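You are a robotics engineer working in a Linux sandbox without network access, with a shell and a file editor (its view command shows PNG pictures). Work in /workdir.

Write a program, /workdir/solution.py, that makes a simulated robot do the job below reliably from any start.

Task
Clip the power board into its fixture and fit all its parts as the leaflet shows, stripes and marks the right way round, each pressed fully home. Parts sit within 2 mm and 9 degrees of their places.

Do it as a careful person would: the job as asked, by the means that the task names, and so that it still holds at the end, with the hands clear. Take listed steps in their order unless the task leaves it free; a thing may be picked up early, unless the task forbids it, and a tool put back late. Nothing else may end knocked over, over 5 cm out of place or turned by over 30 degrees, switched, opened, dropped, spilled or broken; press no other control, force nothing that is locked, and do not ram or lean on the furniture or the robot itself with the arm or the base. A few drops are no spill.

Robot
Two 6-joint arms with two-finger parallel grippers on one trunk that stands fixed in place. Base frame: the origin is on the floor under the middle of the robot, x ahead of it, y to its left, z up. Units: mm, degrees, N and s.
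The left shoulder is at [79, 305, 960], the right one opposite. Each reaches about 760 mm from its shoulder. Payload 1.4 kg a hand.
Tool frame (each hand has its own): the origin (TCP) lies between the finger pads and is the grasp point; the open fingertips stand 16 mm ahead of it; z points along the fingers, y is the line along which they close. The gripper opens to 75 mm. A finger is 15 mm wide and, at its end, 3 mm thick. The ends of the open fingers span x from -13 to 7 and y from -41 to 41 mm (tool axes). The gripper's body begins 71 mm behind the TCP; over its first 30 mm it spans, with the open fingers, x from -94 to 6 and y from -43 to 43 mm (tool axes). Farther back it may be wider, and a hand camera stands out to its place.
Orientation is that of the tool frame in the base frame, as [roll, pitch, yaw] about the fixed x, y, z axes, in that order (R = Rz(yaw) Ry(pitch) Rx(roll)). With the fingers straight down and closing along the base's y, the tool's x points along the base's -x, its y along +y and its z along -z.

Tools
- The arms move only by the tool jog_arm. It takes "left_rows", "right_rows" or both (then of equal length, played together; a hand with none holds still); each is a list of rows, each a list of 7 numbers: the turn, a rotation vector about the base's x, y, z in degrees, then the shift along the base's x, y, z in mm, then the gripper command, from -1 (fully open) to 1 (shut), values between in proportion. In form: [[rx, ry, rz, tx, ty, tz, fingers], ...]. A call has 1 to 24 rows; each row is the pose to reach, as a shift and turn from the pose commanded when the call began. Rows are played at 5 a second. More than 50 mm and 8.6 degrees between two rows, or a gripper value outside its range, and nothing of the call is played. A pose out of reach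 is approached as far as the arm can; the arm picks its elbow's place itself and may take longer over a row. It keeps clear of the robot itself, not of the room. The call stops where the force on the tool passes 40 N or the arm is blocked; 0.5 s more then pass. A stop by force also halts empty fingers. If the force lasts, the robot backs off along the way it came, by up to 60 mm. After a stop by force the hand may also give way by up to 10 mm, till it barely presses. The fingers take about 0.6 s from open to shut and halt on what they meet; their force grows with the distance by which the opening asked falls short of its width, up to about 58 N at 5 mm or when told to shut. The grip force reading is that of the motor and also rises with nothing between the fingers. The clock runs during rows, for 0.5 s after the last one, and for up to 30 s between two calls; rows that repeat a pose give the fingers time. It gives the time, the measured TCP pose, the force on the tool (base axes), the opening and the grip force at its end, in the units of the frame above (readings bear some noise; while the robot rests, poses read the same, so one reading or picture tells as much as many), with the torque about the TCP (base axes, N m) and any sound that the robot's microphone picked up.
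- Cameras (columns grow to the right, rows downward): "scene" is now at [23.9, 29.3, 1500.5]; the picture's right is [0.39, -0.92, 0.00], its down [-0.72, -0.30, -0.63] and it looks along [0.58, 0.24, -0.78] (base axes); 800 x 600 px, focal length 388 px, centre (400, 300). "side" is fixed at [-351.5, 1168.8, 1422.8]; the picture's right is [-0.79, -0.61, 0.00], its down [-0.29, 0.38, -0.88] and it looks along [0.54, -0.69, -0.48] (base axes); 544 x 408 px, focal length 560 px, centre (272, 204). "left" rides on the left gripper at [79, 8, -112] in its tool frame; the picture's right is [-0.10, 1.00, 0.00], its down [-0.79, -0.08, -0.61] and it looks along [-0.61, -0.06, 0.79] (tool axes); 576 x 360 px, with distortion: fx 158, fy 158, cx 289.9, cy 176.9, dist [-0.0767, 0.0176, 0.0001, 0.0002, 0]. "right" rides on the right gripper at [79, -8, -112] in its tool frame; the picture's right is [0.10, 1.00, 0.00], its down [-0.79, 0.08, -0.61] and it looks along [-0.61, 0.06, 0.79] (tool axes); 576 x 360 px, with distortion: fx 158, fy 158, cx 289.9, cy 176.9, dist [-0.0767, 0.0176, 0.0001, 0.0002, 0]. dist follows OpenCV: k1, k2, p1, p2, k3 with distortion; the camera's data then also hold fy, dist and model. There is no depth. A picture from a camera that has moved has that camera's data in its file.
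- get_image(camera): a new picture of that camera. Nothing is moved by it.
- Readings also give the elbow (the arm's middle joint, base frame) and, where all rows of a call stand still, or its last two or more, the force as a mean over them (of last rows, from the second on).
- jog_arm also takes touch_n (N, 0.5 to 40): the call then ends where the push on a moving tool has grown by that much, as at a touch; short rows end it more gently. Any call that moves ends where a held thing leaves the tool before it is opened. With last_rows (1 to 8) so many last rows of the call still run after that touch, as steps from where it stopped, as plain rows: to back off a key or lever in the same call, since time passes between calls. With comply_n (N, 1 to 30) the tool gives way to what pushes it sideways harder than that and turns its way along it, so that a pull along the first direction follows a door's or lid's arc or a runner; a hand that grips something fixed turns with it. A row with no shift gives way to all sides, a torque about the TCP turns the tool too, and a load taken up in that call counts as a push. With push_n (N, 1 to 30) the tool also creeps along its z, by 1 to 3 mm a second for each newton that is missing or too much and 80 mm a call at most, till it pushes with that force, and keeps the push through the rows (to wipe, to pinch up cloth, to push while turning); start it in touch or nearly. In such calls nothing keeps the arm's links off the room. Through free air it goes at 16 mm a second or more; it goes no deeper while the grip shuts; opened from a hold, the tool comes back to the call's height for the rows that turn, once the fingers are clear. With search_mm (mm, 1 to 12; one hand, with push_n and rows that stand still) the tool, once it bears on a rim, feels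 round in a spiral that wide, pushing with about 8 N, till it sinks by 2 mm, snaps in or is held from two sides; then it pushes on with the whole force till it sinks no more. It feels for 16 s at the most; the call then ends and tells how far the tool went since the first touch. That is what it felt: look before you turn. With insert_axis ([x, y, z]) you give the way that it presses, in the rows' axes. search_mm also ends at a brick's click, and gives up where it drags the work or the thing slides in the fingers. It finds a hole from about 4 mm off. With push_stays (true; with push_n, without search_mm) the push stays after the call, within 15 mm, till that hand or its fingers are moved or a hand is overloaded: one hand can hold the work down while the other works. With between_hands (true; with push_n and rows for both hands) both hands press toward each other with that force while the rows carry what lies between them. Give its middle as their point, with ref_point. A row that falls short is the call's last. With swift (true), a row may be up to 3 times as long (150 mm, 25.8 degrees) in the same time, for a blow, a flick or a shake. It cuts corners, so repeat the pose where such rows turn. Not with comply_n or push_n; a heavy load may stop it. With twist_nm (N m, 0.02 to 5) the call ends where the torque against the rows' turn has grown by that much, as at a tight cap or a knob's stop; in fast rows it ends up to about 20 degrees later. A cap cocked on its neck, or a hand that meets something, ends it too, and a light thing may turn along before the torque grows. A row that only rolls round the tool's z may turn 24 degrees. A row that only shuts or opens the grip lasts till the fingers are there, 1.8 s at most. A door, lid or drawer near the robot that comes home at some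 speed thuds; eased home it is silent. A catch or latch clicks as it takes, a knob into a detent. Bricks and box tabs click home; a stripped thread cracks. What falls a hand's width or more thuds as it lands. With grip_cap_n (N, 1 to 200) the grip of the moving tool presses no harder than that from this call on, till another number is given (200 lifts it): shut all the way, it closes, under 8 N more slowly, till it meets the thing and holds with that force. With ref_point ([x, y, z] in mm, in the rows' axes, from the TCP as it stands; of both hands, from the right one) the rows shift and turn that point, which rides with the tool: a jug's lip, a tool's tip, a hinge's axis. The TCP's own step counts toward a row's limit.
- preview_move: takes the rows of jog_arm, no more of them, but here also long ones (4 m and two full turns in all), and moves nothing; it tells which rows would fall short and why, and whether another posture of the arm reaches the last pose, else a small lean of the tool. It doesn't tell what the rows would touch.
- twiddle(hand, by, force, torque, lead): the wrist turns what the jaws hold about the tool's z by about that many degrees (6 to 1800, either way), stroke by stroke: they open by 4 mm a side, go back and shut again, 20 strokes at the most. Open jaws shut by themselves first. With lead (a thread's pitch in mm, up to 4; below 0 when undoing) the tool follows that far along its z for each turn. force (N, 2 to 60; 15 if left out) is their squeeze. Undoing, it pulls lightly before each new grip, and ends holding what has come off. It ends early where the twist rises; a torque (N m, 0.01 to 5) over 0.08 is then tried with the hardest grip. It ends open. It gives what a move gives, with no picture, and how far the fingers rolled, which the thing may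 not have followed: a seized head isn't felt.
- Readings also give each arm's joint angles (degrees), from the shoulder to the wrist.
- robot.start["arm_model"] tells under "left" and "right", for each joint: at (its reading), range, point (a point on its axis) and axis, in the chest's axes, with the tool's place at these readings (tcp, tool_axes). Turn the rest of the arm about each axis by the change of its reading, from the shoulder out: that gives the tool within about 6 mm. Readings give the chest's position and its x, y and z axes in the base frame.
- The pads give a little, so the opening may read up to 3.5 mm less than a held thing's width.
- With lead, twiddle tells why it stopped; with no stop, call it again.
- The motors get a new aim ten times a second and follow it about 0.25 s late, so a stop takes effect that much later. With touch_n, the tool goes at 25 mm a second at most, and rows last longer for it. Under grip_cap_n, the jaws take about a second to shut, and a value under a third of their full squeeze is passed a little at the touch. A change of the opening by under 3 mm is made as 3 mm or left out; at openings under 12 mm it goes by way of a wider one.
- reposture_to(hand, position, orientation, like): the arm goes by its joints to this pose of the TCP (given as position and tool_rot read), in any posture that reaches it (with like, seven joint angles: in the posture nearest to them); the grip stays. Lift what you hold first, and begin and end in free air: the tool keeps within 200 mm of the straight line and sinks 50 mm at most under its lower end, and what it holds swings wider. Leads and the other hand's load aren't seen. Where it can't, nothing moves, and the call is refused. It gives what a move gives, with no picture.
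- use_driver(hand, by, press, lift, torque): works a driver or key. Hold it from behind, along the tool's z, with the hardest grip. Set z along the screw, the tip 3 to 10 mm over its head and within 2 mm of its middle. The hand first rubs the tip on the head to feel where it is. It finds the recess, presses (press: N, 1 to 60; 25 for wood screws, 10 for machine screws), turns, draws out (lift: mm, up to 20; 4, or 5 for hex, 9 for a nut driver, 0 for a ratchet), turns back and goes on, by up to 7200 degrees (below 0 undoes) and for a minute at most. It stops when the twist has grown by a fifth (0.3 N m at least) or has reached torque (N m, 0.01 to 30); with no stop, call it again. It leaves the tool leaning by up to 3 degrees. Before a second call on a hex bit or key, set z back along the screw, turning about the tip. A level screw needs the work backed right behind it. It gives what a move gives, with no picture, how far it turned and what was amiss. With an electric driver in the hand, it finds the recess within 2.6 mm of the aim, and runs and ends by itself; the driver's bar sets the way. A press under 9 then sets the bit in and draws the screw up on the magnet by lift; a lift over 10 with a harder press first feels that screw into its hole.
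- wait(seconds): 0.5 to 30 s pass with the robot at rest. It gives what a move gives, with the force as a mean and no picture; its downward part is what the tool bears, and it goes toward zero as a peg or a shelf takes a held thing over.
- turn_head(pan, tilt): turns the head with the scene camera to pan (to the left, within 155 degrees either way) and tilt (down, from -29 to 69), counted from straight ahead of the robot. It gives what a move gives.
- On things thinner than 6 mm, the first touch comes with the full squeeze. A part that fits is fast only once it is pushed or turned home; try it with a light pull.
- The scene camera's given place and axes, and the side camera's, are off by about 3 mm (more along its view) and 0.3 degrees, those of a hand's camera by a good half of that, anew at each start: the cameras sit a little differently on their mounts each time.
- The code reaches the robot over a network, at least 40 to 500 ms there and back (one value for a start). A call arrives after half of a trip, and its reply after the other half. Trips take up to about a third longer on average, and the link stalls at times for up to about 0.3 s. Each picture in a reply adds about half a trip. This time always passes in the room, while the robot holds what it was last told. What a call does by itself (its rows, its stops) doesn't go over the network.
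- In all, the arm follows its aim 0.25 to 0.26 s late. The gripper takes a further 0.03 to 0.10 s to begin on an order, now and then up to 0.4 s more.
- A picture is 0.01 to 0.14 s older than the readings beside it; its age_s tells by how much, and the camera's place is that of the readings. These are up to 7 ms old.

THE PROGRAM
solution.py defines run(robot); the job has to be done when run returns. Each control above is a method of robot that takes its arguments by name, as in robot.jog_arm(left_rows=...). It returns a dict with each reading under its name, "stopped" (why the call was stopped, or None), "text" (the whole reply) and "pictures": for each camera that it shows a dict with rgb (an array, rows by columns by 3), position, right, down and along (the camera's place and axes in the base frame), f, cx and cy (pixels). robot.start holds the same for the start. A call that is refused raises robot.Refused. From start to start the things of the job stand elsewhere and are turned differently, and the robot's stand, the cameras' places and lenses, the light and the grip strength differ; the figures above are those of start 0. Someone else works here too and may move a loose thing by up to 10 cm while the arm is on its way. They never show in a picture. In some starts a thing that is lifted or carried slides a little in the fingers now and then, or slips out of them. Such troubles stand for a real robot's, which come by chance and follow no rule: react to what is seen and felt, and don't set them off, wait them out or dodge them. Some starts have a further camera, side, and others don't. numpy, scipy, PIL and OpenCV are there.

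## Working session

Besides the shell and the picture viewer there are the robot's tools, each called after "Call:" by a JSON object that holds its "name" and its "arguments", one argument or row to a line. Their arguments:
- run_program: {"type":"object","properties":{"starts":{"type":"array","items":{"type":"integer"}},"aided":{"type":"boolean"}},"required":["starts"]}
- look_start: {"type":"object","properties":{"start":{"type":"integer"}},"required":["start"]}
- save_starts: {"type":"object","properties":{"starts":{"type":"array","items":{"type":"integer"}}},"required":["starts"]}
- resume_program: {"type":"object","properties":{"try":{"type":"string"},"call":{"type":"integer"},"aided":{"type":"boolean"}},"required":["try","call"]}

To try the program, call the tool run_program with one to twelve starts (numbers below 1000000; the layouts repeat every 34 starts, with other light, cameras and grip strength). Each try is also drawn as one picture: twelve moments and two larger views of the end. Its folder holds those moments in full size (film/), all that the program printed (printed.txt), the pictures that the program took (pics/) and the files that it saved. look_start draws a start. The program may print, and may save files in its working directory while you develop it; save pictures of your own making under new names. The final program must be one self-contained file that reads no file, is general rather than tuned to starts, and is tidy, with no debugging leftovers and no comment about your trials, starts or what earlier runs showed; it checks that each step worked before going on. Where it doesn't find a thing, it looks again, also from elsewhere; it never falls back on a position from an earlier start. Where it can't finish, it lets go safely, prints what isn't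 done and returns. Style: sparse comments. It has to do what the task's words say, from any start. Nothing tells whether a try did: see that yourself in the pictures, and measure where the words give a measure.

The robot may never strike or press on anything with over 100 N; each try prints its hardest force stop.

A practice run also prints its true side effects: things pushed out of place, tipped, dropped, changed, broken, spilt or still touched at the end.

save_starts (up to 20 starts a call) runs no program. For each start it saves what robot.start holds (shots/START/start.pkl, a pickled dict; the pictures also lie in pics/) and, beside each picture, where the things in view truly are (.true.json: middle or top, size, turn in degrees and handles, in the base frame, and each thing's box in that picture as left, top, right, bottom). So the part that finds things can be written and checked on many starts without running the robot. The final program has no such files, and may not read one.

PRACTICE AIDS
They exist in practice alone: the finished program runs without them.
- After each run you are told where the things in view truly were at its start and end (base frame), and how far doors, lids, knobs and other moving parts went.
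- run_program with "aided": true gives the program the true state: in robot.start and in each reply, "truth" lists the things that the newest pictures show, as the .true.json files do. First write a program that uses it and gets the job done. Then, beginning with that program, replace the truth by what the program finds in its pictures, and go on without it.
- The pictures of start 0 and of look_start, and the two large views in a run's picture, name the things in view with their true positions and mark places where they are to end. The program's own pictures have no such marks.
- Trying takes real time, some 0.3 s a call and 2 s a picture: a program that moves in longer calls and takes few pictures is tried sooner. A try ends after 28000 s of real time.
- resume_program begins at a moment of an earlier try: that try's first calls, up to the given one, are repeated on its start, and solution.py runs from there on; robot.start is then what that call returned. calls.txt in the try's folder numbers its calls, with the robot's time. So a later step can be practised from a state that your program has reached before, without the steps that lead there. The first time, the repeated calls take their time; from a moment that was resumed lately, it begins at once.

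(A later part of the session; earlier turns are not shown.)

Call:
{"name": "run_program", "arguments": {
  "starts": [183,152,153,154,155,156,157,158,160,164,165,166],
  "aided": true
}}

```text
start 183: the program ran to its end; ended at 3259 s after 1770 calls; force stops 0; side effects: none; picture: runs/050_start183/film.png
truly, at the start (base frame, mm): power board middle [715.0, 42.0, 765.0], turned 77.0 degrees; signal header middle [403.0, -430.0, 746.0], turned -91.0 degrees; small capacitor middle [358.0, -185.0, 748.0], turned 76.0 degrees; small capacitor middle [258.0, -425.0, 748.0], turned -114.0 degrees; board relay middle [228.0, -669.0, 753.0], turned 160.0 degrees; board relay middle [210.0, -430.0, 753.0], turned 93.0 degrees; ring choke middle [347.0, -263.0, 756.0], turned 75.0 degrees; transformer middle [280.0, -300.0, 759.0], turned -37.0 degrees; three-way terminal middle [480.0, 39.0, 747.0], turned -128.0 degrees; four-way terminal middle [565.0, -575.0, 747.0], turned 162.0 degrees; large capacitor middle [541.0, -311.0, 754.0], turned 142.0 degrees; large capacitor middle [440.0, -61.0, 752.0], turned 110.0 degrees; finned regulator middle [512.0, -356.0, 754.0], turned -37.0 degrees; cartridge fuse middle [623.0, -359.0, 745.0], turned -139.0 degrees; wide kitting plate middle [331.0, -531.0, 749.0], turned -118.0 degrees; front right swing clip middle [422.0, -359.0, 759.0], turned to 0.0 degrees (shut 0.0, open 90.0)
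truly, at the end (base frame, mm): power board middle [507.0, -284.0, 760.0], turned -122.0 degrees; signal header middle [457.0, -351.0, 757.0], turned -122.0 degrees; small capacitor middle [484.0, -308.0, 762.0], turned -122.0 degrees; small capacitor middle [471.0, -329.0, 762.0], turned 59.0 degrees; board relay middle [458.0, -276.0, 759.0], turned -122.0 degrees; board relay middle [478.0, -243.0, 759.0], turned -122.0 degrees; ring choke middle [535.0, -224.0, 763.0], turned 57.0 degrees; transformer middle [526.0, -319.0, 765.0], turned -122.0 degrees; three-way terminal middle [501.0, -205.0, 759.0], turned -121.0 degrees; four-way terminal middle [434.0, -314.0, 759.0], turned -122.0 degrees; large capacitor middle [553.0, -276.0, 769.0], turned -122.0 degrees; large capacitor middle [572.0, -245.0, 769.0], turned -122.0 degrees; finned regulator middle [500.0, -362.0, 768.0], turned -121.0 degrees; cartridge fuse middle [509.0, -266.0, 766.0], turned -122.0 degrees; wide kitting plate middle [331.0, -531.0, 749.0], turned -118.0 degrees; front right swing clip middle [427.0, -358.0, 759.0], turned to 90.0 degrees (shut 0.0, open 90.0)
truly, parts that move: front right swing clip turns from 0 (shut) to 90 (open) degrees: 0 at the start, 0 to 90 on the way, 90 at the end; front left swing clip turns from 0 (shut) to 90 (open) degrees: 0 at the start, 0 to 90 on the way, 90 at the end; back left swing clip turns from 0 (shut) to 90 (open) degrees: 0 at the start, 0 to 90 on the way, 90 at the end; back right swing clip turns from 0 (shut) to 90 (open) degrees: 0 at the start, 0 to 90 on the way, 90 at the end

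start 152: the program ran to its end; ended at 3247 s after 1824 calls; force stops 1, the hardest at 54 N; side effects: none; picture: runs/050_start152/film.png
truly, at the start (base frame, mm): power board middle [720.0, 242.0, 767.0], turned -144.0 degrees; signal header middle [511.0, -256.0, 746.0], turned 16.0 degrees; small capacitor middle [451.0, -243.0, 748.0], turned -180.0 degrees; small capacitor middle [396.0, -78.0, 748.0], turned 37.0 degrees; board relay middle [572.0, -452.0, 753.0], turned -152.0 degrees; board relay middle [568.0, -281.0, 753.0], turned -147.0 degrees; ring choke middle [393.0, 206.0, 756.0], turned 16.0 degrees; transformer middle [658.0, -448.0, 759.0], turned 161.0 degrees; three-way terminal middle [383.0, 21.0, 747.0], turned -120.0 degrees; four-way terminal middle [306.0, -206.0, 747.0], turned 74.0 degrees; large capacitor middle [579.0, 42.0, 752.0], turned 74.0 degrees; large capacitor middle [431.0, 352.0, 752.0], turned 99.0 degrees; finned regulator middle [460.0, -146.0, 754.0], turned -107.0 degrees; cartridge fuse middle [251.0, -463.0, 745.0], turned 112.0 degrees; front right swing clip middle [459.0, -190.0, 759.0], turned to 0.0 degrees (shut 0.0, open 90.0); back right swing clip middle [521.0, -206.0, 759.0], turned to 0.0 degrees (shut 0.0, open 90.0)
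truly, at the end (base frame, mm): power board middle [517.0, -93.0, 760.0], turned -104.0 degrees; signal header middle [490.0, -172.0, 757.0], turned -103.0 degrees; small capacitor middle [496.0, -147.0, 762.0], turned 76.0 degrees; small capacitor middle [502.0, -122.0, 762.0], turned -106.0 degrees; board relay middle [467.0, -100.0, 759.0], turned -104.0 degrees; board relay middle [477.0, -62.0, 759.0], turned -104.0 degrees; ring choke middle [526.0, -27.0, 763.0], turned 76.0 degrees; transformer middle [545.0, -121.0, 765.0], turned -105.0 degrees; three-way terminal middle [488.0, -19.0, 759.0], turned -103.0 degrees; four-way terminal middle [456.0, -143.0, 759.0], turned -105.0 degrees; large capacitor middle [558.0, -70.0, 769.0], turned -104.0 degrees; large capacitor middle [567.0, -35.0, 770.0], turned -104.0 degrees; finned regulator middle [534.0, -169.0, 768.0], turned -103.0 degrees; cartridge fuse middle [514.0, -75.0, 766.0], turned 76.0 degrees; wide kitting plate middle [424.0, -378.0, 749.0], turned -104.0 degrees
truly, parts that move: front right swing clip turns from 0 (shut) to 90 (open) degrees: 0 at the start, 0 to 90 on the way, 90 at the end; back right swing clip turns from 0 (shut) to 90 (open) degrees: 0 at the start, 0 to 90 on the way, 90 at the end; front left swing clip turns from 0 (shut) to 90 (open) degrees: 0 at the start, 0 to 90 on the way, 90 at the end; back left swing clip turns from 0 (shut) to 90 (open) degrees: 0 at the start, 0 to 90 on the way, 90 at the end

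start 153: the program ran to its end; ended at 2342 s after 1189 calls; force stops 0; side effects: none; picture: runs/050_start153/film.png
truly, at the start (base frame, mm): power board middle [608.0, 369.0, 764.0], turned -36.0 degrees; signal header middle [605.0, -150.0, 746.0], turned 17.0 degrees; small capacitor middle [217.0, -422.0, 748.0], turned 177.0 degrees; small capacitor middle [251.0, -343.0, 748.0], turned -71.0 degrees; board relay middle [574.0, -304.0, 753.0], turned 47.0 degrees; board relay middle [525.0, -223.0, 753.0], turned -139.0 degrees; ring choke middle [318.0, 232.0, 756.0], turned -114.0 degrees; transformer middle [280.0, -301.0, 760.0], turned -69.0 degrees; three-way terminal middle [331.0, 23.0, 747.0], turned 63.0 degrees; four-way terminal middle [442.0, -216.0, 747.0], turned 20.0 degrees; large capacitor middle [274.0, -38.0, 752.0], turned -55.0 degrees; large capacitor middle [296.0, 126.0, 752.0], turned -107.0 degrees; finned regulator middle [599.0, -404.0, 751.0], turned -30.0 degrees; cartridge fuse middle [270.0, -229.0, 745.0], turned 95.0 degrees; front right swing clip middle [402.0, -147.0, 759.0], turned to 0.0 degrees (shut 0.0, open 90.0); front left swing clip middle [435.0, 68.0, 759.0], turned to 0.0 degrees (shut 0.0, open 90.0)
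truly, at the end (base frame, mm): power board middle [450.0, -44.0, 760.0], turned -99.0 degrees; signal header middle [431.0, -124.0, 757.0], turned -99.0 degrees; small capacitor middle [435.0, -98.0, 762.0], turned 80.0 degrees; small capacitor middle [438.0, -74.0, 762.0], turned -99.0 degrees; board relay middle [402.0, -55.0, 759.0], turned -99.0 degrees; board relay middle [408.0, -4.0, 759.0], turned -99.0 degrees; ring choke middle [453.0, 22.0, 763.0], turned -99.0 degrees; transformer middle [481.0, -69.0, 765.0], turned -99.0 degrees; three-way terminal middle [414.0, 27.0, 759.0], turned -99.0 degrees; four-way terminal middle [395.0, -100.0, 759.0], turned -99.0 degrees; large capacitor middle [489.0, -18.0, 769.0], turned -99.0 degrees; large capacitor middle [495.0, 18.0, 769.0], turned -99.0 degrees; finned regulator middle [475.0, -118.0, 768.0], turned -100.0 degrees; cartridge fuse middle [446.0, -26.0, 766.0], turned 81.0 degrees; wide kitting plate middle [386.0, -338.0, 749.0], turned -99.0 degrees
truly, parts that move: front right swing clip turns from 0 (shut) to 90 (open) degrees: 0 at the start, 0 to 90 on the way, 90 at the end; front left swing clip turns from 0 (shut) to 90 (open) degrees: 0 at the start, 0 to 90 on the way, 90 at the end; back right swing clip turns from 0 (shut) to 90 (open) degrees: 0 at the start, 0 to 90 on the way, 90 at the end; back left swing clip turns from 0 (shut) to 90 (open) degrees: 0 at the start, 0 to 90 on the way, 90 at the end

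start 154: the program ran to its end; ended at 2754 s after 1473 calls; force stops 0; side effects: none; picture: runs/050_start154/film.png
truly, at the start (base frame, mm): power board middle [492.0, 273.0, 767.0], turned 171.0 degrees; signal header middle [362.0, -146.0, 746.0], turned -40.0 degrees; small capacitor middle [435.0, 35.0, 749.0], turned 42.0 degrees; small capacitor middle [335.0, -290.0, 748.0], turned -20.0 degrees; board relay middle [490.0, -113.0, 753.0], turned -56.0 degrees; board relay middle [354.0, -74.0, 753.0], turned 67.0 degrees; ring choke middle [505.0, 121.0, 758.0], turned 128.0 degrees; transformer middle [609.0, 11.0, 759.0], turned -58.0 degrees; three-way terminal middle [360.0, 414.0, 747.0], turned 85.0 degrees; four-way terminal middle [640.0, -263.0, 747.0], turned 135.0 degrees; large capacitor middle [360.0, 73.0, 752.0], turned 21.0 degrees; large capacitor middle [654.0, 390.0, 752.0], turned 52.0 degrees; finned regulator middle [355.0, -233.0, 751.0], turned 165.0 degrees; cartridge fuse middle [501.0, -219.0, 754.0], turned -109.0 degrees; narrow kitting plate middle [316.0, 340.0, 744.0], turned -81.0 degrees; front right swing clip middle [459.0, -56.0, 759.0], turned to 0.0 degrees (shut 0.0, open 90.0)
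truly, at the end (base frame, mm): power board middle [473.0, 57.0, 760.0], turned -81.0 degrees; signal header middle [480.0, -26.0, 757.0], turned -82.0 degrees; small capacitor middle [472.0, 24.0, 762.0], turned -81.0 degrees; small capacitor middle [475.0, -1.0, 762.0], turned 102.0 degrees; board relay middle [424.0, 69.0, 759.0], turned -80.0 degrees; board relay middle [431.0, 30.0, 759.0], turned -81.0 degrees; ring choke middle [455.0, 120.0, 763.0], turned 99.0 degrees; transformer middle [510.0, 44.0, 765.0], turned -75.0 degrees; three-way terminal middle [417.0, 112.0, 759.0], turned -81.0 degrees; four-way terminal middle [438.0, -14.0, 759.0], turned -81.0 degrees; large capacitor middle [502.0, 94.0, 770.0], turned -81.0 degrees; large capacitor middle [496.0, 129.0, 769.0], turned -81.0 degrees; finned regulator middle [519.0, -7.0, 768.0], turned -81.0 degrees; cartridge fuse middle [463.0, 72.0, 767.0], turned -81.0 degrees; narrow kitting plate middle [316.0, 340.0, 744.0], turned -81.0 degrees
truly, parts that move: front right swing clip turns from 0 (shut) to 90 (open) degrees: 0 at the start, 0 to 90 on the way, 90 at the end; front left swing clip turns from 0 (shut) to 90 (open) degrees: 0 at the start, 0 to 90 on the way, 90 at the end; back left swing clip turns from 0 (shut) to 90 (open) degrees: 0 at the start, 0 to 90 on the way, 90 at the end; back right swing clip turns from 0 (shut) to 90 (open) degrees: 0 at the start, 0 to 90 on the way, 90 at the end

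start 155: the program ran to its end; ended at 3750 s after 1460 calls; force stops 23, the hardest at 52 N; side effects: none; picture: runs/050_start155/film.png
truly, at the start (base frame, mm): power board middle [577.0, 229.0, 766.0], turned -14.0 degrees; signal header middle [226.0, -336.0, 746.0], turned 84.0 degrees; small capacitor middle [316.0, -192.0, 748.0], turned 72.0 degrees; small capacitor middle [315.0, -91.0, 748.0], turned 164.0 degrees; board relay middle [293.0, -430.0, 753.0], turned 71.0 degrees; board relay middle [545.0, -413.0, 753.0], turned 115.0 degrees; ring choke middle [521.0, -65.0, 759.0], turned 139.0 degrees; transformer middle [291.0, -158.0, 759.0], turned -139.0 degrees; three-way terminal middle [418.0, 464.0, 747.0], turned -81.0 degrees; four-way terminal middle [568.0, -161.0, 747.0], turned 99.0 degrees; large capacitor middle [302.0, -15.0, 752.0], turned 17.0 degrees; large capacitor middle [469.0, 56.0, 754.0], turned 92.0 degrees; finned regulator middle [454.0, -435.0, 752.0], turned 26.0 degrees; cartridge fuse middle [570.0, -229.0, 745.0], turned -147.0 degrees; front left swing clip middle [467.0, 88.0, 759.0], turned to 0.0 degrees (shut 0.0, open 90.0); wide kitting plate middle [412.0, -307.0, 749.0], turned -97.0 degrees
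truly, at the end (base frame, mm): power board middle [481.0, -25.0, 760.0], turned -99.0 degrees; signal header middle [461.0, -106.0, 757.0], turned -99.0 degrees; small capacitor middle [466.0, -81.0, 762.0], turned 80.0 degrees; small capacitor middle [469.0, -56.0, 762.0], turned -99.0 degrees; board relay middle [433.0, -37.0, 759.0], turned -99.0 degrees; board relay middle [439.0, 2.0, 759.0], turned -99.0 degrees; ring choke middle [491.0, 43.0, 763.0], turned -99.0 degrees; transformer middle [291.0, -158.0, 759.0], turned -139.0 degrees; three-way terminal middle [446.0, 46.0, 759.0], turned -99.0 degrees; four-way terminal middle [426.0, -81.0, 759.0], turned -100.0 degrees; large capacitor middle [302.0, -15.0, 752.0], turned 17.0 degrees; large capacitor middle [325.0, 59.0, 752.0], turned -82.0 degrees; finned regulator middle [454.0, -435.0, 752.0], turned 26.0 degrees; cartridge fuse middle [477.0, -8.0, 766.0], turned -99.0 degrees
truly, parts that move: front left swing clip turns from 0 (shut) to 90 (open) degrees: 0 at the start, 0 to 90 on the way, 90 at the end; front right swing clip turns from 0 (shut) to 90 (open) degrees: 0 at the start, 0 to 90 on the way, 90 at the end; back left swing clip turns from 0 (shut) to 90 (open) degrees: 0 at the start, 0 to 90 on the way, 89.9 at the end; back right swing clip turns from 0 (shut) to 90 (open) degrees: 0 at the start, 0 to 90 on the way, 90 at the end
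failed fit the three-way terminal

start 156: the program ran to its end; ended at 2519 s after 1312 calls; force stops 0; side effects: none; picture: runs/050_start156/film.png
truly, at the start (base frame, mm): power board middle [484.0, 397.0, 766.0], turned 94.0 degrees; signal header middle [353.0, -59.0, 746.0], turned -155.0 degrees; small capacitor middle [627.0, -139.0, 748.0], turned -39.0 degrees; small capacitor middle [327.0, -16.0, 748.0], turned -72.0 degrees; board relay middle [301.0, -98.0, 753.0], turned -117.0 degrees; board relay middle [451.0, 97.0, 754.0], turned 164.0 degrees; ring choke middle [345.0, 341.0, 756.0], turned 27.0 degrees; transformer middle [491.0, -46.0, 759.0], turned -19.0 degrees; three-way terminal middle [229.0, 576.0, 747.0], turned -168.0 degrees; four-way terminal middle [297.0, -230.0, 747.0], turned 71.0 degrees; large capacitor middle [276.0, 12.0, 752.0], turned 58.0 degrees; large capacitor middle [433.0, 168.0, 754.0], turned 52.0 degrees; finned regulator middle [639.0, 27.0, 751.0], turned 48.0 degrees; cartridge fuse middle [585.0, 87.0, 745.0], turned 171.0 degrees; front left swing clip middle [380.0, 224.0, 759.0], turned to 0.0 degrees (shut 0.0, open 90.0); back left swing clip middle [443.0, 234.0, 759.0], turned to 0.0 degrees (shut 0.0, open 90.0)
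truly, at the end (base frame, mm): power board middle [428.0, 121.0, 760.0], turned -81.0 degrees; signal header middle [434.0, 38.0, 757.0], turned -80.0 degrees; small capacitor middle [426.0, 89.0, 762.0], turned -79.0 degrees; small capacitor middle [429.0, 64.0, 762.0], turned 100.0 degrees; board relay middle [385.0, 95.0, 759.0], turned -81.0 degrees; board relay middle [379.0, 134.0, 759.0], turned -81.0 degrees; ring choke middle [411.0, 185.0, 763.0], turned -82.0 degrees; transformer middle [465.0, 107.0, 765.0], turned -82.0 degrees; three-way terminal middle [373.0, 178.0, 759.0], turned -82.0 degrees; four-way terminal middle [392.0, 51.0, 759.0], turned -81.0 degrees; large capacitor middle [457.0, 158.0, 770.0], turned -81.0 degrees; large capacitor middle [452.0, 193.0, 769.0], turned -81.0 degrees; finned regulator middle [473.0, 57.0, 768.0], turned -81.0 degrees; cartridge fuse middle [418.0, 136.0, 766.0], turned 99.0 degrees; narrow kitting plate middle [274.0, 406.0, 744.0], turned -81.0 degrees; board rest middle [445.0, 440.0, 748.0], turned -81.0 degrees
truly, parts that move: front left swing clip turns from 0 (shut) to 90 (open) degrees: 0 at the start, 0 to 90 on the way, 90 at the end; back left swing clip turns from 0 (shut) to 90 (open) degrees: 0 at the start, 0 to 90 on the way, 90 at the end; front right swing clip turns from 0 (shut) to 90 (open) degrees: 0 at the start, 0 to 90 on the way, 90 at the end; back right swing clip turns from 0 (shut) to 90 (open) degrees: 0 at the start, 0 to 90 on the way, 90 at the end

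start 157: the program ran to its end; ended at 2177 s after 1152 calls; force stops 0; side effects: pb pad2 tipped; pb pad2 is still touched; picture: runs/050_start157/film.png
truly, at the start (base frame, mm): power board middle [544.0, 402.0, 767.0], turned 101.0 degrees; signal header middle [406.0, -309.0, 746.0], turned -28.0 degrees; small capacitor middle [372.0, -31.0, 748.0], turned -141.0 degrees; small capacitor middle [605.0, -161.0, 759.0], turned -106.0 degrees; board relay middle [510.0, 55.0, 754.0], turned -155.0 degrees; board relay middle [604.0, -355.0, 753.0], turned 165.0 degrees; ring choke middle [401.0, 37.0, 756.0], turned 145.0 degrees; transformer middle [764.0, -194.0, 759.0], turned -170.0 degrees; three-way terminal middle [371.0, 103.0, 747.0], turned 10.0 degrees; four-way terminal middle [693.0, -236.0, 747.0], turned 63.0 degrees; large capacitor middle [314.0, 172.0, 752.0], turned -100.0 degrees; large capacitor middle [280.0, 260.0, 752.0], turned -145.0 degrees; finned regulator middle [451.0, -314.0, 751.0], turned -10.0 degrees; cartridge fuse middle [435.0, -66.0, 745.0], turned 164.0 degrees; front left swing clip middle [465.0, 192.0, 759.0], turned to 0.0 degrees (shut 0.0, open 90.0); back left swing clip middle [527.0, 203.0, 759.0], turned to 0.0 degrees (shut 0.0, open 90.0)
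truly, at the end (base frame, mm): power board middle [516.0, 91.0, 760.0], turned -79.0 degrees; signal header middle [525.0, 8.0, 757.0], turned -78.0 degrees; small capacitor middle [516.0, 59.0, 762.0], turned -80.0 degrees; small capacitor middle [357.0, -84.0, 748.0], turned 10.0 degrees; board relay middle [468.0, 103.0, 759.0], turned -80.0 degrees; board relay middle [497.0, 269.0, 753.0], turned -20.0 degrees; ring choke middle [497.0, 155.0, 763.0], turned 101.0 degrees; transformer middle [764.0, -194.0, 759.0], turned -170.0 degrees; three-way terminal middle [371.0, 103.0, 747.0], turned 10.0 degrees; four-way terminal middle [343.0, 9.0, 747.0], turned -131.0 degrees; large capacitor middle [314.0, 172.0, 752.0], turned -100.0 degrees; large capacitor middle [280.0, 260.0, 752.0], turned -145.0 degrees; finned regulator middle [451.0, -314.0, 751.0], turned -10.0 degrees; cartridge fuse middle [506.0, 106.0, 766.0], turned -79.0 degrees; wide kitting plate middle [471.0, -13.0, 764.0], turned 5.0 degrees; front right swing clip middle [508.0, -18.0, 759.0], turned to 89.9 degrees (shut 0.0, open 90.0)
truly, parts that move: front left swing clip turns from 0 (shut) to 90 (open) degrees: 0 at the start, 0 to 90 on the way, 90 at the end; back left swing clip turns from 0 (shut) to 90 (open) degrees: 0 at the start, 0 to 90 on the way, 90 at the end; front right swing clip turns from 0 (shut) to 90 (open) degrees: 0 at the start, 0 to 90 on the way, 89.9 at the end; back right swing clip turns from 0 (shut) to 90 (open) degrees: 0 at the start, 0 to 90 on the way, 90 at the end
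failed fit the small capacitor
failed fit the relay
failed fit the four-way terminal

start 158: the program ran to its end; ended at 3166 s after 1444 calls; force stops 0; side effects: none; picture: runs/050_start158/film.png
truly, at the start (base frame, mm): power board middle [479.0, 396.0, 767.0], turned -81.0 degrees; signal header middle [468.0, 61.0, 748.0], turned 162.0 degrees; small capacitor middle [620.0, -186.0, 748.0], turned 30.0 degrees; small capacitor middle [631.0, -46.0, 748.0], turned 64.0 degrees; board relay middle [656.0, -131.0, 753.0], turned -52.0 degrees; board relay middle [416.0, 30.0, 748.0], turned -50.0 degrees; ring choke middle [393.0, 307.0, 756.0], turned 31.0 degrees; transformer middle [261.0, 94.0, 759.0], turned 120.0 degrees; three-way terminal middle [329.0, 425.0, 747.0], turned 93.0 degrees; four-way terminal middle [355.0, -206.0, 747.0], turned 45.0 degrees; large capacitor middle [328.0, 82.0, 752.0], turned -150.0 degrees; large capacitor middle [462.0, 177.0, 754.0], turned -130.0 degrees; finned regulator middle [627.0, 38.0, 751.0], turned 117.0 degrees; cartridge fuse middle [467.0, 110.0, 746.0], turned -179.0 degrees; front left swing clip middle [387.0, 206.0, 759.0], turned to 0.0 degrees (shut 0.0, open 90.0); back left swing clip middle [449.0, 219.0, 759.0], turned to 0.0 degrees (shut 0.0, open 90.0)
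truly, at the end (base frame, mm): power board middle [440.0, 106.0, 760.0], turned -78.0 degrees; signal header middle [451.0, 23.0, 757.0], turned -77.0 degrees; small capacitor middle [445.0, 49.0, 762.0], turned 99.0 degrees; small capacitor middle [440.0, 73.0, 762.0], turned -76.0 degrees; board relay middle [399.0, 78.0, 759.0], turned -78.0 degrees; board relay middle [391.0, 116.0, 759.0], turned -78.0 degrees; ring choke middle [421.0, 167.0, 763.0], turned -78.0 degrees; transformer middle [478.0, 94.0, 765.0], turned -79.0 degrees; three-way terminal middle [382.0, 159.0, 759.0], turned -78.0 degrees; four-way terminal middle [408.0, 34.0, 759.0], turned -78.0 degrees; large capacitor middle [468.0, 144.0, 770.0], turned -78.0 degrees; large capacitor middle [461.0, 179.0, 769.0], turned -78.0 degrees; finned regulator middle [489.0, 45.0, 768.0], turned -77.0 degrees; cartridge fuse middle [430.0, 120.0, 766.0], turned 102.0 degrees; narrow kitting plate middle [271.0, 382.0, 744.0], turned -78.0 degrees; board rest middle [479.0, 396.0, 748.0], turned -81.0 degrees
truly, parts that move: front left swing clip turns from 0 (shut) to 90 (open) degrees: 0 at the start, 0 to 90 on the way, 90 at the end; back left swing clip turns from 0 (shut) to 90 (open) degrees: 0 at the start, 0 to 90 on the way, 90 at the end; front right swing clip turns from 0 (shut) to 90 (open) degrees: 0 at the start, 0 to 90 on the way, 90 at the end; back right swing clip turns from 0 (shut) to 90 (open) degrees: 0 at the start, 0 to 90 on the way, 90 at the end

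start 160: the program ran to its end; ended at 4269 s after 1729 calls; force stops 1, the hardest at 40 N; side effects: pb small2 is still touched; picture: runs/050_start160/film.png
truly, at the start (base frame, mm): power board middle [548.0, 269.0, 766.0], turned -100.0 degrees; signal header middle [471.0, -248.0, 754.0], turned -145.0 degrees; small capacitor middle [684.0, -143.0, 748.0], turned -175.0 degrees; small capacitor middle [639.0, -121.0, 748.0], turned 177.0 degrees; board relay middle [365.0, -41.0, 753.0], turned 137.0 degrees; board relay middle [523.0, -32.0, 754.0], turned -55.0 degrees; ring choke middle [343.0, 410.0, 756.0], turned -163.0 degrees; transformer middle [607.0, -380.0, 762.0], turned 135.0 degrees; three-way terminal middle [354.0, 193.0, 756.0], turned 105.0 degrees; four-way terminal middle [377.0, -130.0, 747.0], turned 148.0 degrees; large capacitor middle [417.0, 559.0, 752.0], turned -113.0 degrees; large capacitor middle [509.0, 34.0, 754.0], turned -176.0 degrees; finned regulator middle [385.0, -334.0, 751.0], turned 52.0 degrees; cartridge fuse middle [356.0, 58.0, 745.0], turned 33.0 degrees; narrow kitting plate middle [354.0, 232.0, 744.0], turned -93.0 degrees; front left swing clip middle [469.0, 145.0, 759.0], turned to 0.0 degrees (shut 0.0, open 90.0)
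truly, at the end (base frame, mm): power board middle [516.0, 41.0, 760.0], turned -82.0 degrees; signal header middle [424.0, 232.0, 746.0], turned -101.0 degrees; small capacitor middle [684.0, -143.0, 748.0], turned -175.0 degrees; small capacitor middle [516.0, 13.0, 800.0], turned -66.0 degrees; board relay middle [365.0, -41.0, 753.0], turned 137.0 degrees; board relay middle [430.0, 330.0, 754.0], turned 83.0 degrees; ring choke middle [500.0, 105.0, 763.0], turned 99.0 degrees; transformer middle [553.0, -198.0, 762.0], turned 117.0 degrees; three-way terminal middle [354.0, 193.0, 756.0], turned 105.0 degrees; four-way terminal middle [374.0, -123.0, 747.0], turned 144.0 degrees; large capacitor middle [417.0, 559.0, 752.0], turned -113.0 degrees; large capacitor middle [392.0, 3.0, 752.0], turned 112.0 degrees; finned regulator middle [385.0, -334.0, 751.0], turned 52.0 degrees; cartridge fuse middle [703.0, 84.0, 745.0], turned 100.0 degrees; wide kitting plate middle [575.0, 16.0, 772.0], turned -114.0 degrees; front right swing clip middle [503.0, -66.0, 759.0], turned to 90.0 degrees (shut 0.0, open 90.0)
truly, parts that move: front left swing clip turns from 0 (shut) to 90 (open) degrees: 0 at the start, 0 to 90 on the way, 90 at the end; back left swing clip turns from 0 (shut) to 90 (open) degrees: 0 at the start, 0 to 90 on the way, 89.4 at the end; front right swing clip turns from 0 (shut) to 90 (open) degrees: 0 at the start, 0 to 90 on the way, 90 at the end; back right swing clip turns from 0 (shut) to 90 (open) degrees: 0 at the start, 0 to 90 on the way, 90 at the end
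failed fit the header
failed fit the fuse
failed fit the small capacitor

start 164: the program ran to its end; ended at 3224 s after 1640 calls; force stops 0; side effects: none; picture: runs/050_start164/film.png
truly, at the start (base frame, mm): power board middle [378.0, 325.0, 766.0], turned 29.0 degrees; signal header middle [206.0, 93.0, 746.0], turned 108.0 degrees; small capacitor middle [248.0, -5.0, 748.0], turned -12.0 degrees; small capacitor middle [272.0, -65.0, 748.0], turned 56.0 degrees; board relay middle [223.0, 130.0, 753.0], turned -163.0 degrees; board relay middle [556.0, -171.0, 753.0], turned -72.0 degrees; ring choke middle [301.0, 443.0, 758.0], turned 173.0 degrees; transformer middle [420.0, 96.0, 760.0], turned 72.0 degrees; three-way terminal middle [191.0, 347.0, 747.0], turned -138.0 degrees; four-way terminal middle [544.0, -3.0, 747.0], turned -15.0 degrees; large capacitor middle [218.0, 221.0, 752.0], turned 123.0 degrees; large capacitor middle [550.0, 166.0, 752.0], turned 40.0 degrees; finned regulator middle [476.0, -331.0, 751.0], turned -115.0 degrees; cartridge fuse middle [248.0, -180.0, 745.0], turned 101.0 degrees; front right swing clip middle [381.0, -7.0, 759.0], turned to 0.0 degrees (shut 0.0, open 90.0); back right swing clip middle [445.0, 0.0, 759.0], turned to 0.0 degrees (shut 0.0, open 90.0)
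truly, at the end (base frame, mm): power board middle [401.0, 105.0, 760.0], turned -84.0 degrees; signal header middle [403.0, 22.0, 757.0], turned -84.0 degrees; small capacitor middle [398.0, 72.0, 762.0], turned -84.0 degrees; small capacitor middle [400.0, 48.0, 762.0], turned 97.0 degrees; board relay middle [354.0, 120.0, 759.0], turned -84.0 degrees; board relay middle [358.0, 81.0, 759.0], turned -84.0 degrees; ring choke middle [388.0, 170.0, 763.0], turned 97.0 degrees; transformer middle [438.0, 89.0, 765.0], turned -84.0 degrees; three-way terminal middle [349.0, 164.0, 759.0], turned -84.0 degrees; four-way terminal middle [363.0, 37.0, 759.0], turned -83.0 degrees; large capacitor middle [429.0, 176.0, 769.0], turned -84.0 degrees; large capacitor middle [433.0, 140.0, 770.0], turned -84.0 degrees; finned regulator middle [444.0, 39.0, 768.0], turned -83.0 degrees; cartridge fuse middle [393.0, 120.0, 766.0], turned -84.0 degrees; narrow kitting plate middle [260.0, 397.0, 744.0], turned -84.0 degrees; board rest middle [419.0, 414.0, 748.0], turned -84.0 degrees
truly, parts that move: front right swing clip turns from 0 (shut) to 90 (open) degrees: 0 at the start, 0 to 90 on the way, 90 at the end; back right swing clip turns from 0 (shut) to 90 (open) degrees: 0 at the start, 0 to 90 on the way, 90 at the end; front left swing clip turns from 0 (shut) to 90 (open) degrees: 0 at the start, 0 to 90 on the way, 90 at the end; back left swing clip turns from 0 (shut) to 90 (open) degrees: 0 at the start, 0 to 90 on the way, 90 at the end

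start 165: the program ran to its end; ended at 2080 s after 1085 calls; force stops 1, the hardest at 40 N; side effects: none; picture: runs/050_start165/film.png
truly, at the start (base frame, mm): power board middle [526.0, 346.0, 762.0], turned -176.0 degrees; signal header middle [547.0, -200.0, 747.0], turned -12.0 degrees; small capacitor middle [474.0, -114.0, 748.0], turned -24.0 degrees; small capacitor middle [340.0, 0.0, 748.0], turned 11.0 degrees; board relay middle [330.0, -93.0, 753.0], turned 91.0 degrees; board relay middle [615.0, -97.0, 753.0], turned 20.0 degrees; ring choke middle [394.0, 331.0, 756.0], turned -86.0 degrees; transformer middle [434.0, -7.0, 760.0], turned 149.0 degrees; three-way terminal middle [354.0, 198.0, 747.0], turned -166.0 degrees; four-way terminal middle [294.0, -139.0, 747.0], turned -180.0 degrees; large capacitor middle [463.0, 63.0, 754.0], turned -180.0 degrees; large capacitor middle [269.0, 177.0, 752.0], turned -47.0 degrees; finned regulator middle [592.0, -269.0, 751.0], turned 63.0 degrees; cartridge fuse middle [365.0, -142.0, 745.0], turned -32.0 degrees; front left swing clip middle [425.0, 141.0, 759.0], turned to 0.0 degrees (shut 0.0, open 90.0); back left swing clip middle [489.0, 142.0, 759.0], turned to 0.0 degrees (shut 0.0, open 90.0)
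truly, at the end (base frame, mm): power board middle [458.0, 33.0, 760.0], turned -89.0 degrees; signal header middle [452.0, -50.0, 757.0], turned -89.0 degrees; small capacitor middle [452.0, -24.0, 762.0], turned 93.0 degrees; small capacitor middle [452.0, 1.0, 762.0], turned -89.0 degrees; board relay middle [412.0, 52.0, 759.0], turned -90.0 degrees; board relay middle [412.0, 14.0, 759.0], turned -89.0 degrees; ring choke middle [451.0, 99.0, 763.0], turned 91.0 degrees; transformer middle [493.0, 13.0, 765.0], turned -89.0 degrees; three-way terminal middle [411.0, 96.0, 759.0], turned -89.0 degrees; four-way terminal middle [413.0, -32.0, 759.0], turned -90.0 degrees; large capacitor middle [493.0, 65.0, 769.0], turned -89.0 degrees; large capacitor middle [492.0, 101.0, 769.0], turned -89.0 degrees; finned regulator middle [494.0, -37.0, 768.0], turned -90.0 degrees; cartridge fuse middle [451.0, 49.0, 766.0], turned 91.0 degrees; narrow kitting plate middle [345.0, 337.0, 744.0], turned -89.0 degrees
truly, parts that move: front left swing clip turns from 0 (shut) to 90 (open) degrees: 0 at the start, 0 to 90 on the way, 90 at the end; back left swing clip turns from 0 (shut) to 90 (open) degrees: 0 at the start, 0 to 90 on the way, 90 at the end; front right swing clip turns from 0 (shut) to 90 (open) degrees: 0 at the start, 0 to 90 on the way, 90 at the end; back right swing clip turns from 0 (shut) to 90 (open) degrees: 0 at the start, 0 to 90 on the way, 90 at the end

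start 166: the program ran to its end; ended at 2185 s after 1183 calls; force stops 0; side effects: none; picture: runs/050_start166/film.png
truly, at the start (base frame, mm): power board middle [585.0, 559.0, 764.0], turned -93.0 degrees; signal header middle [675.0, -37.0, 746.0], turned -46.0 degrees; small capacitor middle [679.0, 104.0, 748.0], turned -15.0 degrees; small capacitor middle [360.0, -280.0, 748.0], turned 122.0 degrees; board relay middle [409.0, -87.0, 753.0], turned 41.0 degrees; board relay middle [482.0, 12.0, 753.0], turned -121.0 degrees; ring choke middle [416.0, 614.0, 756.0], turned 165.0 degrees; transformer middle [720.0, -126.0, 759.0], turned -171.0 degrees; three-way terminal middle [524.0, 342.0, 747.0], turned -90.0 degrees; four-way terminal middle [373.0, 50.0, 747.0], turned 38.0 degrees; large capacitor middle [446.0, 496.0, 752.0], turned 18.0 degrees; large capacitor middle [367.0, 242.0, 752.0], turned -109.0 degrees; finned regulator middle [508.0, 105.0, 754.0], turned 146.0 degrees; cartridge fuse middle [515.0, -289.0, 745.0], turned -137.0 degrees; narrow kitting plate middle [369.0, 469.0, 744.0], turned -82.0 degrees; front left swing clip middle [474.0, 286.0, 759.0], turned to 0.0 degrees (shut 0.0, open 90.0)
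truly, at the end (base frame, mm): power board middle [520.0, 183.0, 760.0], turned -82.0 degrees; signal header middle [525.0, 100.0, 757.0], turned -82.0 degrees; small capacitor middle [518.0, 150.0, 762.0], turned -82.0 degrees; small capacitor middle [521.0, 125.0, 762.0], turned 98.0 degrees; board relay middle [477.0, 157.0, 759.0], turned -81.0 degrees; board relay middle [472.0, 196.0, 759.0], turned -82.0 degrees; ring choke middle [504.0, 247.0, 763.0], turned 99.0 degrees; transformer middle [558.0, 168.0, 765.0], turned -82.0 degrees; three-way terminal middle [466.0, 239.0, 759.0], turned -81.0 degrees; four-way terminal middle [484.0, 113.0, 759.0], turned -82.0 degrees; large capacitor middle [545.0, 255.0, 769.0], turned -82.0 degrees; large capacitor middle [550.0, 220.0, 769.0], turned -82.0 degrees; finned regulator middle [565.0, 118.0, 768.0], turned -80.0 degrees; cartridge fuse middle [511.0, 198.0, 766.0], turned -82.0 degrees; narrow kitting plate middle [369.0, 469.0, 744.0], turned -82.0 degrees
truly, parts that move: front left swing clip turns from 0 (shut) to 90 (open) degrees: 0 at the start, 0 to 90 on the way, 90 at the end; front right swing clip turns from 0 (shut) to 90 (open) degrees: 0 at the start, 0 to 90 on the way, 89.7 at the end; back left swing clip turns from 0 (shut) to 90 (open) degrees: 0 at the start, 0 to 90 on the way, 90 at the end; back right swing clip turns from 0 (shut) to 90 (open) degrees: 0 at the start, 0 to 90 on the way, 90 at the end
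```

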